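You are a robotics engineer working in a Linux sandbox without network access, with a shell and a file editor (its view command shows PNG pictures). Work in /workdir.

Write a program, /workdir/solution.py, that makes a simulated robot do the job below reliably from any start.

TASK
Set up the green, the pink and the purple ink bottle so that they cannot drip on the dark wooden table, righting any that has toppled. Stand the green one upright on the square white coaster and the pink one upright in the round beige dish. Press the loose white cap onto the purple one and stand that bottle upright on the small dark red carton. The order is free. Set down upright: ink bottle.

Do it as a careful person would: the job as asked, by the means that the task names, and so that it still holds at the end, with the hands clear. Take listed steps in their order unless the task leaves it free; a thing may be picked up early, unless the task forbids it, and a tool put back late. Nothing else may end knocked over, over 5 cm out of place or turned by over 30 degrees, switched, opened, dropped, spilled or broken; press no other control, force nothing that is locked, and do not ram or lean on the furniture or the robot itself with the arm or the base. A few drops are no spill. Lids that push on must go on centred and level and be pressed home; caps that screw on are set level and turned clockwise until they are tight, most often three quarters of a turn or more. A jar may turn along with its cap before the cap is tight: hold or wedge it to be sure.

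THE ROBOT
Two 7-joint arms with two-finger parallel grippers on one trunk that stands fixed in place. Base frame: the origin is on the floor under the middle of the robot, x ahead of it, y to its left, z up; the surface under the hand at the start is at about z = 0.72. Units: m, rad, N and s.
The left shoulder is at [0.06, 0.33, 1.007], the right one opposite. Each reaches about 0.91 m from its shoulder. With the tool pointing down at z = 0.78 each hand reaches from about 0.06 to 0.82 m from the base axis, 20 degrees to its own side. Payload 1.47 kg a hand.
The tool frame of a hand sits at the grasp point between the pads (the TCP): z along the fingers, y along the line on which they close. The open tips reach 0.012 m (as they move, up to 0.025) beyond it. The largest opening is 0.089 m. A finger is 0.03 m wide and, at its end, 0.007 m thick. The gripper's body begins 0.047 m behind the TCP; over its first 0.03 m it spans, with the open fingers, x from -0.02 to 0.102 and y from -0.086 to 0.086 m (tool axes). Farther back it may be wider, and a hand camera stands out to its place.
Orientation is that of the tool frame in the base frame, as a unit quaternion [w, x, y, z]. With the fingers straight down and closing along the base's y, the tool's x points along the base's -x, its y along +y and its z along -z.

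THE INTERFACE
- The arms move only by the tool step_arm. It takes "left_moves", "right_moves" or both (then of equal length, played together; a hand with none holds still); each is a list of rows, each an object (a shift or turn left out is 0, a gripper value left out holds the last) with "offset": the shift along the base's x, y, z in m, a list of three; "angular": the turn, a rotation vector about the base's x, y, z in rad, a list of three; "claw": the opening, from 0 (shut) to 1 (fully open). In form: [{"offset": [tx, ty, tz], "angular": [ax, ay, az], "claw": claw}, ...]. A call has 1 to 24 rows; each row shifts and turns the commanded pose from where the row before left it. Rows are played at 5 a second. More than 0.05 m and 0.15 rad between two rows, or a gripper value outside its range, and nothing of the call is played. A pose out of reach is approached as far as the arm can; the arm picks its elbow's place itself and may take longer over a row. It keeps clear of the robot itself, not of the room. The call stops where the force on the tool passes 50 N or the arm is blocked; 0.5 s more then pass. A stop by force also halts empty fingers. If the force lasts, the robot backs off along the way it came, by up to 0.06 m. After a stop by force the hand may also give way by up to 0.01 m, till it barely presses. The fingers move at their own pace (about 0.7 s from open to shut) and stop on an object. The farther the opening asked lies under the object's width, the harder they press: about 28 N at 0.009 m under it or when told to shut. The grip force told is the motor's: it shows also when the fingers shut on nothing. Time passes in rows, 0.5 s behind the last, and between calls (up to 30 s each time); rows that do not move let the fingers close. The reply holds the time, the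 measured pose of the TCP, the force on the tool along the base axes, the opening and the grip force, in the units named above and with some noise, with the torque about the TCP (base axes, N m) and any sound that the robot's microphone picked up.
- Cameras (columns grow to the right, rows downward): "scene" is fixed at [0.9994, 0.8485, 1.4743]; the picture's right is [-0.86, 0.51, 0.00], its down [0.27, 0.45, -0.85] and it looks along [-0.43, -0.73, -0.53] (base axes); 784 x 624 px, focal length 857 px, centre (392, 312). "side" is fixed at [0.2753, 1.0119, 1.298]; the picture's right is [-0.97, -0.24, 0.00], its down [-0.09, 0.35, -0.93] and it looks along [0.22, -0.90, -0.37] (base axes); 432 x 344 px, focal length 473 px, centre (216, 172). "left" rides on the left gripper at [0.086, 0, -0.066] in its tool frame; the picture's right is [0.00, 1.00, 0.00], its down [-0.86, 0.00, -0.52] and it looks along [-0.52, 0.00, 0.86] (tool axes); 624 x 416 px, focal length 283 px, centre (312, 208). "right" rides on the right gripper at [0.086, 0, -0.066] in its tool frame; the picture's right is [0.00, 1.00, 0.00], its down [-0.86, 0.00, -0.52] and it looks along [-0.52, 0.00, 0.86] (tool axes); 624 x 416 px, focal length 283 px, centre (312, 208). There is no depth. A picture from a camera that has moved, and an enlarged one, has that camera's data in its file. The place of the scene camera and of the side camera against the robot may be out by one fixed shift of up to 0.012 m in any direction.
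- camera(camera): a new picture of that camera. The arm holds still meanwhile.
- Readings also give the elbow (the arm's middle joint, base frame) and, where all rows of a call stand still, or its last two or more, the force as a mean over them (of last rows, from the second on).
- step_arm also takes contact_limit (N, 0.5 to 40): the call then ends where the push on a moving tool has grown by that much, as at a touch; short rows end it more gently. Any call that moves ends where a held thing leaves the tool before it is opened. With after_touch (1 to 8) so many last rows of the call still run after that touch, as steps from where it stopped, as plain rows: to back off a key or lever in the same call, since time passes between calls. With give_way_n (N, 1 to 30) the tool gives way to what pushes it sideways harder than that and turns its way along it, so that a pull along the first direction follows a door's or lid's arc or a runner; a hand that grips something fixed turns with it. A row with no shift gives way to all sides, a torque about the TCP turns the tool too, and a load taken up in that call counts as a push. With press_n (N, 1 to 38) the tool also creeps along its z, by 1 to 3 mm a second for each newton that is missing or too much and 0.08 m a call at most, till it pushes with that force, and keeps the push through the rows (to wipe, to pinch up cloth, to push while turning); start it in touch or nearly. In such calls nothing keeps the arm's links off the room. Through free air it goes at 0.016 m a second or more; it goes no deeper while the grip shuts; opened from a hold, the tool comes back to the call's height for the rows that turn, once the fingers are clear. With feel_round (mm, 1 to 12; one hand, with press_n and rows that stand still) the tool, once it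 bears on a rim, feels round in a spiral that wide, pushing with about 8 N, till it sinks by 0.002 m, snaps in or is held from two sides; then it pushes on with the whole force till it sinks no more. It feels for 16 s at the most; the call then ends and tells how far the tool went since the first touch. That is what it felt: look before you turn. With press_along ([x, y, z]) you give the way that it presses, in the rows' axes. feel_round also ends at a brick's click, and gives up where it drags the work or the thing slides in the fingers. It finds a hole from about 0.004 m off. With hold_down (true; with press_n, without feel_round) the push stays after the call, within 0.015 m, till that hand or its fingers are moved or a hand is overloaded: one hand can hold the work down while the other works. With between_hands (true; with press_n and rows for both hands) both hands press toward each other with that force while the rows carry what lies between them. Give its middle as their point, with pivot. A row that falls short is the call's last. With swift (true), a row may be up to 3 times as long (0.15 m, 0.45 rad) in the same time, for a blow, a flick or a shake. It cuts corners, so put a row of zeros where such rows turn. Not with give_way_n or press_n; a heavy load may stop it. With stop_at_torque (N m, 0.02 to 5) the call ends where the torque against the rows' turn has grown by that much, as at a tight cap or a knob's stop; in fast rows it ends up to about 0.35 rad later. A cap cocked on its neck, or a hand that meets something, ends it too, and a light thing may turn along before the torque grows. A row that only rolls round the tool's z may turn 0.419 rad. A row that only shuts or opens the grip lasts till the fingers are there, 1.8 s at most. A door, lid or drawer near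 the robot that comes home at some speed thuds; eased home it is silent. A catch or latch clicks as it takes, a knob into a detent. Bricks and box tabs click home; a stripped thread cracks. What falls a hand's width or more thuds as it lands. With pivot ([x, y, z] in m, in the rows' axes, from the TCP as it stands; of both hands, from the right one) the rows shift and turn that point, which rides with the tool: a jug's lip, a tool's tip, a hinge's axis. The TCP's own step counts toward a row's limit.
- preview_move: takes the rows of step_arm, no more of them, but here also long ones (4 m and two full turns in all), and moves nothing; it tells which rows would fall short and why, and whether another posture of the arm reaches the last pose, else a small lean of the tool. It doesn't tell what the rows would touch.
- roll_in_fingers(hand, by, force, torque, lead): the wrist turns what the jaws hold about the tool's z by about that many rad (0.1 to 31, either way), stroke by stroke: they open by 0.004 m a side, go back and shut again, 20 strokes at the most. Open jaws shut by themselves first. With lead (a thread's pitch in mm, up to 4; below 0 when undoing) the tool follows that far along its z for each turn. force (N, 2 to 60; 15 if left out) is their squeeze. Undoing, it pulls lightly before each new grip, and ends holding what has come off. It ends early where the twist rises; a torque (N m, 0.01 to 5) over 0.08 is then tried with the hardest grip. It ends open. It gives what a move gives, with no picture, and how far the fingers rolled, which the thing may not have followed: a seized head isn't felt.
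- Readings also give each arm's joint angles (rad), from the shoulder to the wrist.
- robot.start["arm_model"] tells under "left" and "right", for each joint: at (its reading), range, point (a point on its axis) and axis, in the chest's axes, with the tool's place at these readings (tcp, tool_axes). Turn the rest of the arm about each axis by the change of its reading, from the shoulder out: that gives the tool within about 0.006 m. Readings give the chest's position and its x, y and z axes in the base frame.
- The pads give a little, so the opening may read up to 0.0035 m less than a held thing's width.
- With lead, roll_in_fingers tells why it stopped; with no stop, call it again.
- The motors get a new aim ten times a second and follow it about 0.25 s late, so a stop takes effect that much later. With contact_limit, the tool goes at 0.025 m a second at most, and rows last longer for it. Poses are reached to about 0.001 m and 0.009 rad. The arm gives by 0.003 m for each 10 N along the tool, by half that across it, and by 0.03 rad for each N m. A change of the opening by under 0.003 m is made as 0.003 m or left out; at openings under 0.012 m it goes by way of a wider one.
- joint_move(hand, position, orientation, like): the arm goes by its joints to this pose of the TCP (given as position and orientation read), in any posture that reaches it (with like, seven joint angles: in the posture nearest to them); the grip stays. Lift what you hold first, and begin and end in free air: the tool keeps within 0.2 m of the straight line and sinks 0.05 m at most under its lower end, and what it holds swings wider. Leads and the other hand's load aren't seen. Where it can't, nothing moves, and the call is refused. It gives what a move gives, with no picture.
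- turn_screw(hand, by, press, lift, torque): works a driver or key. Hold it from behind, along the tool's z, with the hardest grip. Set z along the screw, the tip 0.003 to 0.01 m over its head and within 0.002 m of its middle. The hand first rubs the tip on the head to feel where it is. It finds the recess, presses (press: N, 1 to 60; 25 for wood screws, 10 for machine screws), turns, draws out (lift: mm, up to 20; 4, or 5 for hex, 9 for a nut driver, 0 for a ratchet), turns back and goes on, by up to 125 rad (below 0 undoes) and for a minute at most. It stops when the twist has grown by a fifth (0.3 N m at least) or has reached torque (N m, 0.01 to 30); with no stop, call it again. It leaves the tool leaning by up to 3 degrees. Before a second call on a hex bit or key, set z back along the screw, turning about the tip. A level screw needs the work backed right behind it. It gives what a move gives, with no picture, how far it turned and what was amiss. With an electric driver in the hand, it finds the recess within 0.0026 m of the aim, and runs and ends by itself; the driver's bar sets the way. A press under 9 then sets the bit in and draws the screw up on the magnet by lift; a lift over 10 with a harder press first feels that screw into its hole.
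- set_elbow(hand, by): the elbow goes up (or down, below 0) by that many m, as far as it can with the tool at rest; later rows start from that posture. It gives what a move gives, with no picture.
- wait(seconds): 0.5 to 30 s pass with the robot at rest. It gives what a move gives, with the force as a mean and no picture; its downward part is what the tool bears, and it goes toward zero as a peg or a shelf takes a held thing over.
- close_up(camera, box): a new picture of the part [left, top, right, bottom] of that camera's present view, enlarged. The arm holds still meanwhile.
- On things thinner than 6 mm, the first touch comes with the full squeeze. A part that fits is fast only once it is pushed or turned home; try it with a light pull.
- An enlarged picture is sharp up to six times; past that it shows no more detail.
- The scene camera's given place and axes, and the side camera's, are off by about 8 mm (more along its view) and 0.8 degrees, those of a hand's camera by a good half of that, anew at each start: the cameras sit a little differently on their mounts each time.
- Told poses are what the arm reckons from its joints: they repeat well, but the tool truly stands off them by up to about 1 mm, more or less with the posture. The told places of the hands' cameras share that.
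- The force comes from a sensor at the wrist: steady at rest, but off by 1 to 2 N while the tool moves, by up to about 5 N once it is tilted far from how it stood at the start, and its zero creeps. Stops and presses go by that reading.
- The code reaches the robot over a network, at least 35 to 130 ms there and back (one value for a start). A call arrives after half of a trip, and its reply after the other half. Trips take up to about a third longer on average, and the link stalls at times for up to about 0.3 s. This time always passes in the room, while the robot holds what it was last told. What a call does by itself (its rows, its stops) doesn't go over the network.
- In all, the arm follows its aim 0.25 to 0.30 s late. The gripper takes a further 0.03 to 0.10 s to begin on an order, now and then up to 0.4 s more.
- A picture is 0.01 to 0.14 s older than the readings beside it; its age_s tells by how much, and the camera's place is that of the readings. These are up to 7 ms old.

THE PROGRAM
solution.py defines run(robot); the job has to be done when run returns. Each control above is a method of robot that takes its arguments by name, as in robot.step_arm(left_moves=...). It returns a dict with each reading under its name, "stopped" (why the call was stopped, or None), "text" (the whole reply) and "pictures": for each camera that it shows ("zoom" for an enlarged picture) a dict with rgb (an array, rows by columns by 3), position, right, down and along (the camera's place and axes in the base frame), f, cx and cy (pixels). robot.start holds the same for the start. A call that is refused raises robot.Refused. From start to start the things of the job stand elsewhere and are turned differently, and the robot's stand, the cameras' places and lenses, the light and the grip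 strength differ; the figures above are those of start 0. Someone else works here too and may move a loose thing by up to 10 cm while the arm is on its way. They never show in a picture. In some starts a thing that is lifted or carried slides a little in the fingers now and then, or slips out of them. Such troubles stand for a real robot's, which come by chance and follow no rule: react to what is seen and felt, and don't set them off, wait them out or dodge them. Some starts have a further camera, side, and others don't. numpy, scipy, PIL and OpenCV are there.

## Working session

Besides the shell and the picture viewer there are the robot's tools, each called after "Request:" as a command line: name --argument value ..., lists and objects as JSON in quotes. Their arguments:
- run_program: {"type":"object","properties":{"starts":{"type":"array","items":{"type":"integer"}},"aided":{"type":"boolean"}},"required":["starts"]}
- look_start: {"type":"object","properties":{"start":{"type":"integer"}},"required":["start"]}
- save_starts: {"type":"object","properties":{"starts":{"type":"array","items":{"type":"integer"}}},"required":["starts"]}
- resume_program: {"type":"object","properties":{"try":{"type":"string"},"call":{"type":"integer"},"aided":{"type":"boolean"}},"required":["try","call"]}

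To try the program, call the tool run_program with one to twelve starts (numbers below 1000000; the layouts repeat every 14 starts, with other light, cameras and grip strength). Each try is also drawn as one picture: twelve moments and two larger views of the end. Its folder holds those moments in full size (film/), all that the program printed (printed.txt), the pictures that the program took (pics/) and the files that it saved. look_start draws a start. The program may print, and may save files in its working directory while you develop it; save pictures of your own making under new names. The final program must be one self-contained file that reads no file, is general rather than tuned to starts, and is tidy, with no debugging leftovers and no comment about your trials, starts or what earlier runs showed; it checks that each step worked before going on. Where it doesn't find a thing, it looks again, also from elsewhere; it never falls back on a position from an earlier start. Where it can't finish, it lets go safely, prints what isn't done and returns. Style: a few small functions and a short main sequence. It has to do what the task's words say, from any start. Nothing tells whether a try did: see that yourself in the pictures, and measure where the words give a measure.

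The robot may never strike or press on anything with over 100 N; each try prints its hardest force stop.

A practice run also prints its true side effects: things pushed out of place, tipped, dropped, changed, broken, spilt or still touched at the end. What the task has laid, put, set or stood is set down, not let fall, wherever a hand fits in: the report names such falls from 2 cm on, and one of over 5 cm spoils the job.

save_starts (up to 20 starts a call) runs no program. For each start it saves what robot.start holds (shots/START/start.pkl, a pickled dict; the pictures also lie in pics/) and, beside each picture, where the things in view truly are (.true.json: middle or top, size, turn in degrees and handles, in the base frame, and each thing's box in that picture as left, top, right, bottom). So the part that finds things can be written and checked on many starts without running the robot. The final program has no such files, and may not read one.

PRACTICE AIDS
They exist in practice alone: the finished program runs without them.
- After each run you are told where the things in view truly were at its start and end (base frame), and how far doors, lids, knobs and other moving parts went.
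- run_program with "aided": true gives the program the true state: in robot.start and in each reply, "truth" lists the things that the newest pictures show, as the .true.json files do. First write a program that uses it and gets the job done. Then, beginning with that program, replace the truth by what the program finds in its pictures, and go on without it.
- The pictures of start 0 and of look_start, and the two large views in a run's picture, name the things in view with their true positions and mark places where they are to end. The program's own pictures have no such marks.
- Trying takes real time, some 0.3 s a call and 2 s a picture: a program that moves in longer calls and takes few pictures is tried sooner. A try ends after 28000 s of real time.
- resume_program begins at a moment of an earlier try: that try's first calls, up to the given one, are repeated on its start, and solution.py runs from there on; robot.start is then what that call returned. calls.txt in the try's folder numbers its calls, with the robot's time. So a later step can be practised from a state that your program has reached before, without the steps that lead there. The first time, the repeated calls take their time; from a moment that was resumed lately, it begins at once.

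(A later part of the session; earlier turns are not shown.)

View /workdir/dev/m0.png

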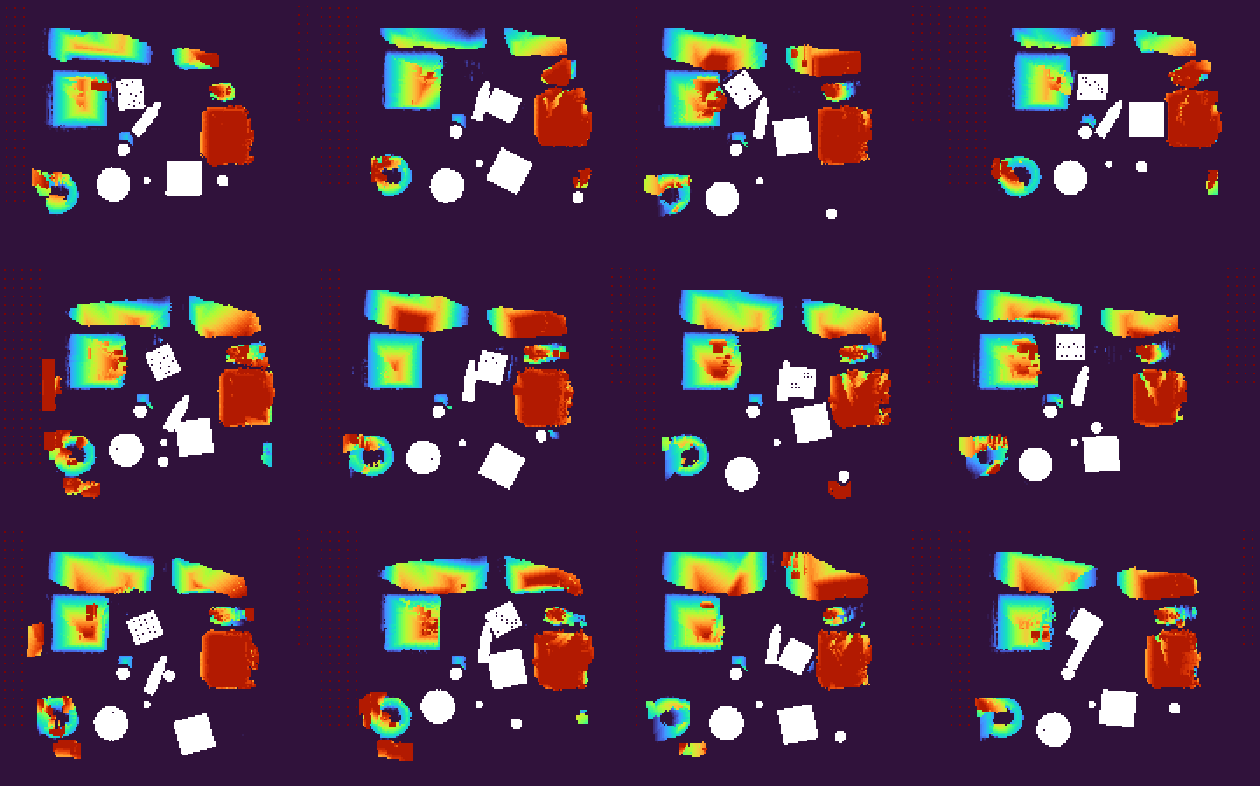

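```bash
cd /workdir/dev && cat p1_see.py
```

```text
"""Stands three ink bottles on their coaster, dish and carton, and caps the purple one.

The robot surveys the table with both hand cameras, calibrates them against each other, fits
coloured models of the things to the pictures and plans collision-free grasps. It looks again
before every grasp and every set-down, and surveys anew whenever something is not as expected.
"""
import itertools
from dataclasses import dataclass, replace

import cv2
import numpy as np
from scipy import ndimage
from scipy.optimize import least_squares
from scipy.spatial import cKDTree
from scipy.spatial.transform import Rotation

X, Y, Z = np.eye(3)
SIGN = {"left": 1, "right": -1}
RANDOM = np.random.default_rng(0)


class Trouble(Exception):
    """A step did not work out: make things safe, look again and plan anew."""


def unit(v):
    return v / np.linalg.norm(v, axis=-1, keepdims=True)


def turn(rotvec):
    return Rotation.from_rotvec(rotvec).as_matrix()


def spin(axis, angles):
    return turn(np.multiply.outer(angles, axis))


def rotvec(matrix):
    return Rotation.from_matrix(matrix).as_rotvec()


def heading(angle):
    return np.array([np.cos(angle), np.sin(angle), 0.0])


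def along(axis, start=Z):
    """The least rotation that takes start to this axis."""
    return Rotation.align_vectors(axis, start)[0].as_matrix()


# ---------------------------------------------------------------- shapes

# Ranges of hue (degrees), chroma and lightness, in log colour against the camera's white.
COLOURS = {
    "table": ((-29, 2), (0.13, 0.9), (-3.0, -0.35)),
    "green": ((-165, -95), (0.17, 3.0), (-3.0, 1.0)),
    "pink": ((18, 46), (0.42, 3.0), (-1.8, 1.0)),
    "purple": ((33, 95), (0.07, 0.42), (-0.95, 1.0)),
    "red": ((2, 34), (0.17, 0.66), (-3.0, -0.25)),
    "beige": ((-51, -25), (0.11, 0.5), (-0.85, 1.0)),
    "white": ((-999, 999), (-1.0, 0.11), (-0.75, 1.0)),
}
COLOUR = {name: i for i, name in enumerate(COLOURS)}


@dataclass
class Shape:
    """Surface samples (z up from the middle of the base) with area vectors and colours."""
    points: np.ndarray
    areas: np.ndarray
    colours: np.ndarray
    radius: float
    height: float

    def __getitem__(self, pick):
        return replace(self, points=self.points[pick], areas=self.areas[pick], colours=self.colours[pick])


def lattice(area, spacing):
    i = np.arange(int(area / spacing ** 2) + 12) + 0.5
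    return i / len(i), i * 0.6180339887 % 1


def lathe(profile, spacing):
    """A body of revolution; each (height, radius, colour) ends a band of that colour."""
    parts = []
    for (h0, r0, _), (h1, r1, colour) in zip([(0, 0, None)] + profile, profile):
        s, t = lattice(np.pi * (r0 + r1) * np.hypot(h1 - h0, r1 - r0), spacing)
        r, cos, sin = r0 + s * (r1 - r0), np.cos(2 * np.pi * t), np.sin(2 * np.pi * t)
        normals = np.c_[(h1 - h0) * cos, (h1 - h0) * sin, np.full(len(s), r0 - r1)]
        parts.append((np.c_[r * cos, r * sin, h0 + s * (h1 - h0)],
                      normals * (2 * np.pi * r / len(s))[:, None], np.full(len(s), COLOUR[colour])))
    return Shape(*map(np.concatenate, zip(*parts)), max(r for _, r, _ in profile), profile[-1][0])


def block(size, colour, spacing):
    parts = []
    for normal in (X, -X, Y, -Y, Z):
        u, v = np.roll(normal, 1) * size, np.roll(normal, 2) * size
        area = np.linalg.norm(np.cross(u, v))
        s, t = lattice(area, spacing)
        points = (normal + Z) * size / 2 + np.outer(s - 0.5, u) + np.outer(t - 0.5, v)
        parts.append((points, np.tile(normal * area / len(s), (len(s), 1)), np.full(len(s), COLOUR[colour])))
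    return Shape(*map(np.concatenate, zip(*parts)), min(size[:2]) / 2, size[2])


def cap_profile(h):
    return [(h, 0.0075, "white"), (h + 0.0135, 0.0075, "white"),
            (h + 0.022, 0.0023, "white"), (h + 0.022, 0, "white")]


def bottle(colour, r, h, capped):
    profile = [(0, r, colour), (0.009, r, colour), (0.23 * h, r, "white"), (0.31 * h, r, colour),
               (h - 0.0152, r, "white"), (h - 0.0072, r, colour)]
    top = [(h - 0.0018, 0.0075, colour), (h, 0.0075, colour)] + cap_profile(h)[1:]
    return lathe(profile + (top if capped else [(h, 0.0055, colour), (h, 0, colour)]), 0.0028)


SHAPES = {
    "green": bottle("green", 0.0155, 0.08, True),
    "pink": bottle("pink", 0.0135, 0.09, True),
    "purple": bottle("purple", 0.0135, 0.09, False),
    "coaster": block(np.array([0.095, 0.095, 0.004]), "white", 0.003),
    "dish": lathe([(0, 0.034, "beige"), (0.036, 0.047, "beige"), (0.036, 0, "beige")], 0.004),
    "carton": block(np.array([0.08, 0.07, 0.06]), "red", 0.0045),
    "cap": lathe(cap_profile(0), 0.0012),
}
CAPPED_PURPLE = bottle("purple", 0.0135, 0.09, True)
PLACES = {"green": "coaster", "pink": "dish", "purple": "carton"}


@dataclass
class Thing:
    name: str
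    shape: Shape
    p: np.ndarray
    R: np.ndarray

    @property
    def axis(self):
        return self.R[:, 2]

    @property
    def upright(self):
        return self.axis[2] > np.cos(0.14)

    @property
    def middle(self):
        return self.at(self.shape.height / 2)

    @property
    def points(self):
        return self.p + self.shape.points @ self.R.T

    def at(self, height):
        return self.p + height * self.axis

    def carried(self, p, R):
        """From the frame of a tool with this pose into the base frame."""
        return replace(self, p=p + R @ self.p, R=R @ self.R)

    def gripped(self, p, R):
        """Into the frame of a tool with this pose, centred between its fingers."""
        middle, axis = (self.middle - p) @ R * [1, 0, 1], unit(self.axis @ R * [1, 0, 1])
        return replace(self, p=middle - axis * self.shape.height / 2, R=turn(Y * np.arctan2(axis[0], axis[2])))


# ---------------------------------------------------------------- seeing

def white_of(rgb):
    pixels = rgb[::3, ::3].reshape(-1, 3) + 1.0
    pixels = pixels[(pixels.max(1) < 250) & (pixels.max(1) < 1.35 * pixels.min(1))]
    return np.median(pixels[pixels.min(1) >= np.percentile(pixels.min(1), 75)], axis=0)


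class View:
    """A picture, its camera's pose, and how well each pixel agrees with each colour (0: hidden)."""

    def __init__(self, camera, picture, blinds=()):
        self.camera, self.rgb, self.f, self.blinds = camera, picture["rgb"], picture["f"], blinds
        self.centre = np.array([picture["cx"], picture["cy"]])
        self.p = np.array(picture["position"], float)
        self.R = np.column_stack([picture["right"], picture["down"], picture["along"]])

    def develop(self, mount, white):
        self.p, self.R = self.p + self.R @ mount[:3], self.R @ turn(mount[3:])
        log = np.log((cv2.GaussianBlur(self.rgb.astype(np.float32), (0, 0), 0.8) + 8) / np.float32(white + 8))
        a, b = log[..., 0] - log[..., 1], log[..., 2] - log[..., 1]
        values = np.degrees(np.arctan2(b, a)), np.hypot(a, b), log.mean(2)
        maps = [np.min([np.minimum(v - low, high - v) / soft
                        for v, (low, high), soft in zip(values, ranges, (6, 0.04, 0.2))], axis=0)
                for ranges in COLOURS.values()]
        maps = np.clip(np.dstack(maps), -1, 1)
        maps = np.maximum(maps, -0.3 - 0.7 * np.maximum(maps[..., :1], 0))  # bare table speaks most against
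        free = np.ones(a.shape, np.uint8)
        for part in self.blinds:
            if ((part - self.p) @ self.R[:, 2]).min() > 0.02:
                cv2.fillConvexPoly(free, cv2.convexHull(np.int32(self.project(part))), 0)
        self.maps = np.pad(maps * free[..., None], ((1, 1), (1, 1), (0, 0))).astype(np.float32)
        return self

    def project(self, points):
        local = (points - self.p) @ self.R
        return local[..., :2] / np.maximum(local[..., 2:], 1e-3) * self.f + self.centre

    def pixels(self, points):
        """Indices into maps; what is out of the picture lands on their empty border."""
        uv = self.project(points) + 1
        rows, columns, _ = self.maps.shape
        return np.clip(uv[..., 1], 0, rows - 1).astype(int), np.clip(uv[..., 0], 0, columns - 1).astype(int)

    def read(self, shape, p, R, colours=None):
        """For a batch of poses: each sample's apparent area and its pixel's agreement."""
        points = p[:, None] + shape.points @ R.transpose(0, 2, 1)
        eye = np.einsum("kij,ki->kj", R, self.p - p)
        facing = eye @ shape.areas.T - (shape.areas * shape.points).sum(1)
        range2 = (eye ** 2).sum(1)[:, None] - 2 * eye @ shape.points.T + (shape.points ** 2).sum(1)
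        colours = shape.colours if colours is None else colours
        return np.maximum(facing, 0) / range2 ** 1.5, self.maps[(*self.pixels(points), colours)]


def features(view, table):
    """SIFT features of the picture as seen from straight above, with their rays."""
    lens = np.array([[view.f, 0, view.centre[0] - 0.5], [0, view.f, view.centre[1] - 0.5], [0, 0, 1]])
    warp = lens @ view.R.T @ np.column_stack([Y / 1000, X / 1000, [0.35, -0.45, table + 0.015] - view.p])
    grey = cv2.warpPerspective(cv2.cvtColor(view.rgb, cv2.COLOR_RGB2GRAY), warp, (900, 750),
                               flags=cv2.WARP_INVERSE_MAP | cv2.INTER_CUBIC)
    sift = cv2.SIFT_create(contrastThreshold=0.012, enable_precise_upscale=True)
    keys, codes = sift.detectAndCompute(grey, None)
    return unit(np.array([(*k.pt, 1) for k in keys]).reshape(-1, 3) @ (np.linalg.inv(lens) @ warp).T), codes


def calibrate(views, table):
    """How each camera truly sits on its mount (shift, turn), and the table's true height."""
    found = [features(view, table) for view in views]
    pairs = [(i, j, found[i][0][a.queryIdx], found[j][0][a.trainIdx])
             for i, j in itertools.combinations(range(len(views)), 2) if min(len(found[i][0]), len(found[j][0])) > 2
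             for a, b in cv2.BFMatcher().knnMatch(found[i][1], found[j][1], k=2) if a.distance < 0.8 * b.distance]
    first, second, rays1, rays2 = map(np.array, zip(*pairs))
    cameras = ["left", "right", "scene"]
    owner = [cameras.index(view.camera) for view in views]
    told_p, told_R = np.array([view.p for view in views]), np.array([view.R for view in views])
    prior = np.repeat([0.004, 0.008] * 2 + [0.012, 0.015] + [0.0002, 0.0004] * len(views), 3)

    def meet(x, use):
        """How far the paired rays miss each other, and at what height."""
        mounts = x.reshape(-1, 6)[owner] + x.reshape(-1, 6)[3:]
        p, R = told_p + np.einsum("nij,nj->ni", told_R, mounts[:, :3]), told_R @ turn(mounts[:, 3:])
        a = np.einsum("nij,nj->ni", R[first[use]], rays1[use])
        b = np.einsum("nij,nj->ni", R[second[use]], rays2[use])
        base, normal = p[second[use]] - p[first[use]], np.cross(a, b)
        reach = (np.cross(base, b) * normal).sum(1) / (normal ** 2).sum(1)
        return (base * unit(normal)).sum(1), p[first[use], 2] + reach * a[:, 2]

    x = np.zeros(len(prior))
    for gate in (0.03, 0.005, 0.002):
        miss, height = meet(x, slice(None))
        use = (abs(miss) < gate) & (height > table - 0.04) & (height < table + 0.18)
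        x = least_squares(lambda x: np.r_[meet(x, use)[0] * 4 / gate, x / prior], x,
                          loss="soft_l1", x_scale=prior, ftol=1e-5).x
    height = meet(x, use)[1]
    for window in (0.012, 0.006, 0.003):
        table = np.median(height[abs(height - table) < window])
    return dict(zip(cameras, x.reshape(-1, 6))), table


def agreement(shape, p, R, views):
    """For a batch of poses: the share of the least agreeing colour that shows where it is in view."""
    groups = (shape.colours[:, None] == np.unique(shape.colours)).astype(float)
    shown = seen = 0
    for view in views:
        area, agrees = view.read(shape, p, R)
        shown += (area * (agrees > 0)) @ groups / (area @ groups + 1e-12)
        seen += (area * (agrees != 0)) @ groups / (area @ groups + 1e-12)
    return (shown / np.maximum(seen, len(views) / 2)).min(1)


def colour_volume(views, cells):
    """For each cell and colour: the share of the views that show this colour there."""
    shown = seen = 0
    for view in views:
        agrees = view.maps[view.pixels(cells)]
        shown, seen = shown + np.uint8(agrees > 0), seen + np.uint8(agrees[..., :1] != 0)
    return shown / np.maximum(seen, np.float32(len(views) / 2))


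def shows(thing, views):
    return any(agreement(thing.shape, thing.p[None], thing.R[None], [view])[0] > 0.35 for view in views)


def gain(thing, p, R, views):
    """By what share of the visible surface these poses match better than the present one."""
    score, total = 0, 1e-9
    for view in views:
        area, agrees = view.read(thing.shape, np.r_[thing.p[None], p], np.r_[thing.R[None], R])
        area = area * np.sum((view.p - thing.middle) ** 2)
        seen = (area * (agrees != 0)).sum(1) + 1e-9
        score += (area * agrees).sum(1) * seen[0] / np.maximum(seen, 0.6 * seen[0])
        total += seen[0]
    return (score[1:] - score[0]) / total


def fit(thing, views, shifts, turns=(), rounds=10):
    """Moves the thing by mixes of these shifts and turns until it best matches the views."""
    basis = np.array([(*s, 0, 0, 0) for s in shifts] + [(0, 0, 0, *t) for t in turns])

    def poses(mixes):
        R = turn(mixes @ basis[:, 3:])
        return thing.middle + mixes @ basis[:, :3] + R @ (thing.p - thing.middle), R @ thing.R

    mean, spread = np.zeros(len(basis)), np.eye(len(basis))
    for _ in range(rounds):
        tries = mean + RANDOM.normal(size=(20 * len(basis), len(basis))) @ np.linalg.cholesky(spread).T
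        best = tries[np.argsort(-gain(thing, *poses(tries), views))[:len(tries) // 4]]
        spread = 0.75 * (best - mean).T @ (best - mean) / len(best) + 0.1 * spread
        mean = best.mean(0)
    return Thing(thing.name, thing.shape, *poses(mean))


def settle(thing, views, table, reach):
    """Fits a thing that is at rest, within about this reach of where it is supposed."""
    if thing.name in ("coaster", "dish", "carton"):
        return fit(thing, views, [X * reach, Y * reach], [Z * reach * 30] * (thing.name != "dish"))
    sideways = thing.R.T[:2] * min(reach / thing.shape.height * 3, 0.3)
    thing = fit(thing, views, np.eye(3) * reach, sideways)
    if thing.axis[2] > (0.8 if thing.name == "cap" else 0.98):
        thing = replace(thing, p=thing.middle - Z * thing.shape.height / 2, R=np.eye(3))
        if abs(thing.p[2] - table) < 0.0025:
            return fit(replace(thing, p=np.r_[thing.p[:2], table]), views, [X * 0.001, Y * 0.001], rounds=6)
        return fit(thing, views, np.eye(3) * 0.001, rounds=6)
    return thing


def halo(thing, views):
    """How much the thing's own colour goes on beyond its outline (0 to 1)."""
    shares = []
    for view in views:
        outline = view.project(thing.points)
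        outline = outline[cv2.convexHull(np.float32(outline), returnPoints=False)[:, 0]]
        outline = outline + unit(outline - outline.mean(0)) * view.f * 0.007 / np.linalg.norm(thing.p - view.p)
        ring = np.linspace(outline, np.roll(outline, 1, 0), 4, endpoint=False).reshape(-1, 2)
        u, v = np.clip(ring + 1, 0, np.array(view.maps.shape[1::-1]) - 1).astype(int).T
        shares += list(view.maps[v, u, np.bincount(thing.shape.colours).argmax()])
    return np.mean([s > 0 for s in shares if s] or [1])


def merit(thing, views):
    """How believable it is that the thing rests here."""
    propped = 0.15 < abs(thing.axis[2]) < 0.95
    blending = halo(thing, views) * (0.3 if thing.name in PLACES else 1)
    return agreement(thing.shape, thing.p[None], thing.R[None], views)[0] - blending - 0.05 * propped


CELL = 0.005


def grid(table):
    return np.stack(np.meshgrid(np.arange(0.3, 0.97, CELL), np.arange(-0.45, 0.45, CELL),
                                table + np.arange(0.5, 34) * CELL, indexing="ij"), axis=-1)


def guesses(name, shape, volume, cells):
    """Batches of poses that would explain the strongest blobs of the thing's colour."""
    blob, angles = volume[..., shape.colours[0]], np.arange(0, 2 * np.pi, 0.2)
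    lying = [[along(heading(a) * np.cos(rise) + Z * np.sin(rise)) for a in angles] for rise in (0, 0.35, -0.35, 0.7)]
    if name in PLACES:
        blob, stances = ndimage.gaussian_filter(blob, 0.8), [[np.eye(3)]] + lying
        shoulder = shape.points[shape.colours == shape.colours[0], 2].max()
        anchors = np.outer([0.05, 0.27, 0.85, 0.92, 1], shoulder * Z)
    else:
        layer, size = int(shape.height * 0.45 / CELL), shape.radius / CELL / 2
        blob, cells = blob[:, :, layer:layer + 1], cells[:, :, layer:layer + 1]
        blob = ndimage.gaussian_filter(blob, size) - 0.7 * ndimage.gaussian_filter(blob, 2.5 * size)
        stances = np.split(spin(Z, angles / 2), 4) + lying[:name == "cap"]
        anchors = [(layer + 0.5) * CELL * Z + aside * shape.radius * heading(a)
                   for aside, a in [(0, 0), *itertools.product([0.55], range(6))]]
    peaks = np.argwhere(blob == ndimage.maximum_filter(blob, 5))
    for peak, turns in itertools.product(peaks[np.argsort(-blob[tuple(peaks.T)])[:6]], stances):
        poses = [(cells[tuple(peak)] - R @ anchor, R) for anchor in anchors for R in turns]
        yield map(np.array, zip(*poses))


def find(name, shape, views, volume, cells, table, known, last=None):
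    """The pose that fits best, be it where the thing was last seen or at a blob of its colour."""
    candidates = [replace(last, shape=shape[::3])] if last else []
    for p, R in guesses(name, shape, volume, cells):
        best = agreement(shape[::4], p, R, views).argmax()
        thing = Thing(name, shape[::3], p[best], R[best])
        if all(np.linalg.norm(other.points - thing.middle, axis=1).min() > 0.009 for other in known if name == "cap"):
            candidates.append(thing)
    candidates.sort(key=lambda thing: -merit(thing, views))
    thing = max((settle(t, views, table, 0.005) for t in candidates[:4]), key=lambda t: merit(t, views))
    return settle(replace(thing, shape=shape), views, table, 0.0015)


def vacated(thing, views):
    """Whether bare table shows where the thing was."""
    bare = own = 0
    for view in (view for view in views if unit(view.p - thing.middle)[2] > 0.3):
        area, agrees = view.read(thing.shape, thing.p[None], thing.R[None])
        table = view.read(thing.shape, thing.p[None], thing.R[None], COLOUR["table"])[1]
        bare += area[table > 0.5].sum() / area.sum()
        own += area[agrees > 0].sum() / area.sum()
    return bare > max(0.4, 0.6 * own)


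def registered(views, thing):
    """The views that show this thing well, each shifted to show it exactly at its place."""
    for view in views:
        seen = fit(thing, [view], view.R.T[:2] * 0.0012)
        if shows(seen, [view]):
            view.p = view.p + thing.p - seen.p
            yield view


def surroundings(top):
    """Points that fill the space of the stacks left of this table top and of the lamp right of it."""
    (front, right, z), left = top.min(0), top[:, 1].max()
    spaces = (np.mgrid[front + 0.07:1.05:0.025, left + 0.04:left + 0.3:0.025, z + 0.27:z:-0.025],
              np.mgrid[front + 0.3:1.05:0.025, right - 0.14:right - 0.35:-0.025, z + 0.36:z:-0.025])
    return np.concatenate([space.reshape(3, -1).T for space in spaces])


def carve(views, cells, things):
    """Points of whatever else stands on or by the table, and the middles of its freest patches."""
    table = np.array([view.maps[(*view.pixels(cells), COLOUR["table"])] for view in views])
    seen, through = (table != 0).sum(0), (table > 0.9).sum(0)
    bare = ndimage.binary_opening((table[..., 0] > 0).sum(0) >= np.maximum(3, seen[..., 0] / 2), np.ones((3, 3)))
    patches = ndimage.label(bare)[0]
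    bare &= np.bincount(patches.ravel())[patches] > 150
    if not bare.any():
        raise Trouble("the table is not in view")
    top, known = np.zeros((2, *bare.shape), np.uint8)
    cv2.fillConvexPoly(top, cv2.convexHull(np.int32(np.argwhere(bare)[:, ::-1])), 1)
    for thing in things:
        footprint = np.int32(np.round((thing.points - cells[0, 0, 0])[:, 1::-1] / CELL))
        cv2.fillConvexPoly(known, cv2.convexHull(footprint), 1)
    solid = (through == 0) & (seen >= 3) & ~ndimage.binary_dilation(known, iterations=2)[..., None]
    solid[..., 0] &= top > 0
    for k in range(1, solid.shape[2]):  # only what rises from the table, with little overhang
        solid[..., k] &= ndimage.maximum_filter(solid[..., k - 1], 3 if k % 6 == 1 else 1)
    room = ndimage.distance_transform_edt(top & ~solid.any(2) & (known == 0)) * (cells[:, :, 0, 0] < 0.6)
    peaks = (room == ndimage.maximum_filter(room, 9)) & (room >= min(room.max(), 6))
    free = cells[peaks][np.argsort(-room[peaks])[:8], 0] - Z * CELL / 2
    return np.r_[cells[solid & ~ndimage.binary_erosion(solid)], surroundings(cells[bare][:, 0])], free
```

```bash
cd /workdir/dev && cat p2_arm.py
```

```text
# ---------------------------------------------------------------- arms and hands

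UPPER_ARM, FOREARM, WRIST = np.array([[0.0525, 0, 0.293], [-0.0775, 0, 0.3425], [-0.076, 0, 0.2468]])
FLANGE = np.diag([-1.0, -1, 1])
JOINT_RANGES = np.array([[-3.05, -2.02, -3.05, -0.05, -3.05, -1.65, -3.05], [3.05, 2.05, 3.05, 3.15, 3.05, 3.1, 3.05]])
FINGER_TIP = 0.025
FULL_OPENING = 0.089


def leaning(yaw, lean):
    """The tool's axes when it leans from straight down towards a heading, the camera on top."""
    return spin(Z, yaw) @ spin(Y, -lean) @ np.diag([1.0, -1, -1])


def effort(q, other):
    """How unlike two postures are."""
    return (q - other) ** 2 @ [0.3, 1, 0.3, 1, 1, 1, 1]


def hand_boxes(opening, held=None):
    """Low and high corners of boxes round the hand's +y half and its load, in the tool's frame."""
    w = opening / 2
    boxes = [((-0.015, w, 0.012), (0.015, w + 0.007, FINGER_TIP)),
             ((-0.015, w, -0.016), (0.015, w + 0.013, 0.012)),
             ((-0.016, w, -0.033), (0.016, w + 0.026, -0.016)),
             ((-0.02, w, -0.047), (0.02, w + 0.044, -0.033)),
             ((-0.027, -1, -0.09), (0.027, max(0.051, w + 0.05), -0.047)),
             ((-0.04, -1, -0.16), (0.04, 0.052, -0.09)),
             ((-0.052, -1, -0.3), (0.052, 0.052, -0.16)),
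             ((0, -1, -0.13), (0.103, 0.013, -0.049))]
    if held:
        r = held.shape.radius
        boxes += [(held.at(h) - r, held.at(h) + r) for h in np.linspace(r, held.shape.height - r, 5)]
    return np.array(boxes)


def lowest(p, R, boxes):
    """The height of the lowest corner of the boxes and their mirror images."""
    picks = itertools.product((0, 1), (-1, 1), (0, 1))
    corners = np.concatenate([np.c_[boxes[:, i, 0], side * boxes[:, 1, 1], boxes[:, k, 2]] for i, side, k in picks])
    return p[..., 2] + (R[..., 2, :] @ corners.T).min(-1)


def kept_above(floor, p, R, opening):
    """How far back along its axis the tool must stay for its fingertips to clear the floor."""
    return np.maximum(floor + 0.002 - lowest(p, R, hand_boxes(opening)[:1]), 0) / np.maximum(-R[..., 2, 2], 0.01)


class Obstacles:
    def __init__(self, points, table):
        self.points, self.table, self.tree = points, table, cKDTree(points)

    def distance(self, points):
        return np.minimum(self.tree.query(points, distance_upper_bound=0.13)[0], points[:, 2] - self.table)

    def gap(self, p, R, boxes):
        """The room round a tool's boxes, up to 0.03 m; below zero where something is inside."""
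        local = (self.points[self.points[:, 2] > lowest(p, R, boxes) - 0.03] - p) @ R
        local[:, 1] = abs(local[:, 1])
        local = local[((local > boxes[:, 0].min(0) - 0.03) & (local < boxes[:, 1].max(0) + 0.03)).all(1), None]
        return np.maximum(boxes[:, 0] - local, local - boxes[:, 1]).max(2).min(initial=0.03)


class Arm:
    """The kinematics of one arm."""

    def __init__(self, name):
        self.name, self.sign = name, SIGN[name]
        self.shoulder = np.array([0.06, 0.33 * self.sign, 1.007])
        self.senses = np.array([-self.sign, 1] * 3 + [-self.sign])

    def links(self, q):
        """Elbow, wrist and the tool's pose for these joint angles."""
        frames = list(itertools.accumulate(map(spin, [Z, Y] * 4, (q * self.senses).T), np.matmul))
        elbow = self.shoulder + frames[2] @ UPPER_ARM
        wrist = elbow + frames[3] @ FOREARM
        return elbow, wrist, wrist + frames[5] @ WRIST, frames[6] @ FLANGE

    def postures(self, p, R):
        """Joint angles that reach a batch of poses, sampled by the last joint, and the pose of each."""
        pose, q7, flipped = map(np.ravel, np.meshgrid(range(len(p)), np.linspace(-2.9, 2.9, 59), (False, True)))
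        last = R[pose] @ FLANGE @ spin(Z, -q7)
        reach = np.einsum("nij,ni->nj", last, p[pose] - self.shoulder) - WRIST
        a, b = np.linalg.norm([UPPER_ARM, FOREARM], axis=1)
        cos4 = ((reach ** 2).sum(1) - a ** 2 - b ** 2) / (2 * a * b)
        q4 = np.arccos(np.clip(cos4, -1, 1)) + np.arccos(UPPER_ARM @ FOREARM / a / b)
        arm = spin(Y, -q4) @ UPPER_ARM + FOREARM
        sin5 = -reach[:, 1] / arm[:, 0]
        q5 = np.arctan2(sin5, np.where(flipped, -1, 1) * np.sqrt(np.maximum(1 - sin5 ** 2, 0)))
        q6 = np.arctan2(arm[:, 0] * np.cos(q5), arm[:, 2]) - np.arctan2(reach[:, 0], reach[:, 2])
        upper = last @ spin(Y, -q6) @ spin(Z, -q5) @ spin(Y, -q4)
        lean = np.where(upper[:, 0, 2] >= upper[:, 2, 0], 1, -1)
        q1, q3 = np.arctan2(*(lean * upper[:, 1::-1, 2].T)), np.arctan2(lean * upper[:, 2, 1], -lean * upper[:, 2, 0])
        q2 = lean * np.arccos(np.clip(upper[:, 2, 2], -1, 1))
        q = np.c_[q1, q2, q3, q4, q5, (q6 + 2.4) % (2 * np.pi) - 2.4, q7] * self.senses
        valid = (abs(cos4) < 1) & (abs(sin5) < 1)
        return q[valid], pose[valid]

    def strain(self, q, obstacles):
        """Low where the elbow is up and in, the wrist is clear and no joint is near its end."""
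        elbow, wrist, _, _ = self.links(q)
        excess = np.c_[(0.2 - np.minimum(q - JOINT_RANGES[0], JOINT_RANGES[1] - q)) / 0.07, (0.7 - q[:, 3]) / 0.08,
                       (abs(self.sign * elbow[:, 1] - 0.31) - 0.18) / 0.02, (-0.12 - elbow[:, 0]) / 0.02,
                       (0.2 - wrist[:, 0]) / 0.02, (0.09 - obstacles.distance(wrist)) / 0.008]
        return np.exp(excess).sum(1) + 2 * (1.3 - elbow[:, 2]) + 0.02 * (q[:, ::2] ** 2).sum(1) + 0.3 * (q[:, 5] < 0)

    def best_postures(self, p, R, obstacles, near=None, loyalty=0.05):
        """For a batch of poses: the least strain (infinite if out of reach) and its joint angles."""
        q, pose = self.postures(p, R)
        cost = self.strain(q, obstacles)
        if near is not None:
            cost += loyalty * effort(q, np.broadcast_to(near, (len(p), 7))[pose])
        costs, best, order = np.full(len(p), np.inf), np.zeros((len(p), 7)), np.argsort(-cost)
        costs[pose[order]], best[pose[order]] = cost[order], q[order]
        return costs, best

    def raised(self, q, levels, obstacles):
        """Postures like q with the tool raised to these levels, or as near to them as it reaches."""
        _, _, p, R = self.links(np.tile(q, (len(levels), 1)))
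        start = p[0, 2]
        p[:, 2] = np.maximum(levels, start)
        costs, postures = self.best_postures(p, R, obstacles, q, 3)
        heights, postures = np.r_[start, p[costs < 9, 2]], np.r_[[q], postures[costs < 9]]
        return postures[abs(heights - p[:, 2, None]).argmin(1)]

    def route(self, first, last, obstacles, bulge=np.zeros(3)):
        """Postures that change evenly from first to last while the tool keeps to a line or a bow."""
        shares = np.linspace(0, 1, int(abs(last - first).max() / 0.7) + 2 + bulge.any())
        path = first + np.outer(shares, last - first)
        _, _, p, R = self.links(path)
        p = p[0] + np.outer(shares, p[-1] - p[0]) + np.outer(np.sin(np.pi * shares), bulge)
        costs, postures = self.best_postures(p, R, obstacles, path, 3)
        return np.where(((costs < 9) & (shares % 1 > 0))[:, None], postures, path)


class Hand(Arm):
    def __init__(self, robot, name, readings):
        super().__init__(name)
        self.robot, self.readings, self.other = robot, readings, None
        self.held = None  # the thing in the fingers, in the tool's frame
        self.engaged = None  # the opening that frees the fingers, while they are round a thing

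    @property
    def pose(self):
        w, x, y, z = self.readings[self.name + "_orientation"]
        return np.array(self.readings[self.name + "_position"]), Rotation.from_quat([x, y, z, w]).as_matrix()

    @property
    def joints(self):
        return np.array(self.readings[self.name + "_joint angles"])

    @property
    def width(self):
        return self.readings[self.name + "_gripper_width"]

    @property
    def load(self):
        return self.held.carried(*self.pose)

    def parts(self, count):
        """Lattices of points that fill the convex parts of the hand and the forearm."""
        (p, R), (elbow, wrist, _, _) = self.pose, self.links(self.joints)
        steps = np.array(list(itertools.product(np.linspace(0, 1, count), repeat=3)))
        boxes = np.maximum(hand_boxes(self.width), [-1, 0, -1])
        forearm = np.linspace(elbow, wrist, count)[:, None] + (steps - 0.5) * 0.11
        return [p + (low + steps * (high - low)) * [1, side, 1] @ R.T
                for low, high in boxes for side in (1, -1)] + [forearm.reshape(-1, 3)]

    def check_load(self):
        if self.held and self.width < 2 * self.held.shape.radius - 0.0045:
            name, self.held = self.held.name, None
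            raise Trouble(f"the {name} left the fingers")

    def note(self, reply, may_stop):
        self.readings.update(reply)
        self.check_load()
        self.other.check_load()
        if reply["stopped"] and not may_stop:
            raise Trouble(f"the {self.name} hand was stopped: {reply['stopped']}")
        return reply

    def play(self, rows, may_stop=True, **options):
        return self.note(self.robot.step_arm(**{self.name + "_moves": rows}, **options), may_stop)

    def swing(self, start, q):
        """Follows a straight line through joint space, in shorter legs where long ones are refused."""
        length, (_, _, (p,), (R,)) = abs(q - start).max(), self.links(q[None])
        if length < 1:
            orientation = np.roll(Rotation.from_matrix(R).as_quat(), 1).tolist()
            try:
                return self.note(self.robot.joint_move(hand=self.name, position=p.tolist(), orientation=orientation,
                                                       like=q.tolist()), False)
            except self.robot.Refused:
                if length < 0.2:
                    return self.move(p, R)
        self.swing(start, (start + q) / 2)
        self.swing((start + q) / 2, q)

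    def move(self, p, R=None, **options):
        """Moves the tool on a short straight line."""
        start, R0 = self.pose
        shift, twist = p - start, np.zeros(3) if R is None else rotvec(R @ R0.T)
        count = int(max(np.linalg.norm(shift), np.linalg.norm(twist) / 3) / 0.035) + 1
        row = {"offset": (shift / count).tolist(), "angular": (twist / count).tolist()}
        self.play([row] * count, False, **options)
        if np.linalg.norm(self.pose[0] - p) > 0.008:
            raise Trouble(f"the {self.name} hand fell short")

    def move_exactly(self, p, R, **options):
        self.move(p, R, **options)
        for _ in range(3):
            error = p - self.pose[0]
            if np.linalg.norm(error) > 0.0006:
                self.play([{"offset": (0.6 * error).tolist()}, {}])

    def touch_down(self, most):
        """Sinks gently until the hand meets something; returns whether it did."""
        rows = [{"offset": [0, 0, -0.0012]}] * min(24, int(most / 0.0012))
        return bool(self.play(rows, contact_limit=2)["stopped"])

    def set_fingers(self, opening):
        self.play([{"claw": opening / FULL_OPENING}])

    def grip(self, thing):
        diameter = 2 * thing.shape.radius
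        self.set_fingers(diameter - 0.009)
        if not -0.004 < self.width - diameter < 0.002:
            raise Trouble(f"the fingers did not close on the {thing.name}")
        self.held = thing.gripped(*self.pose)

    def let_go(self):
        self.held = None
        self.set_fingers(self.engaged)
        p, R = self.pose
        self.engaged = None
        self.move(p - 0.065 * R[:, 2])
```

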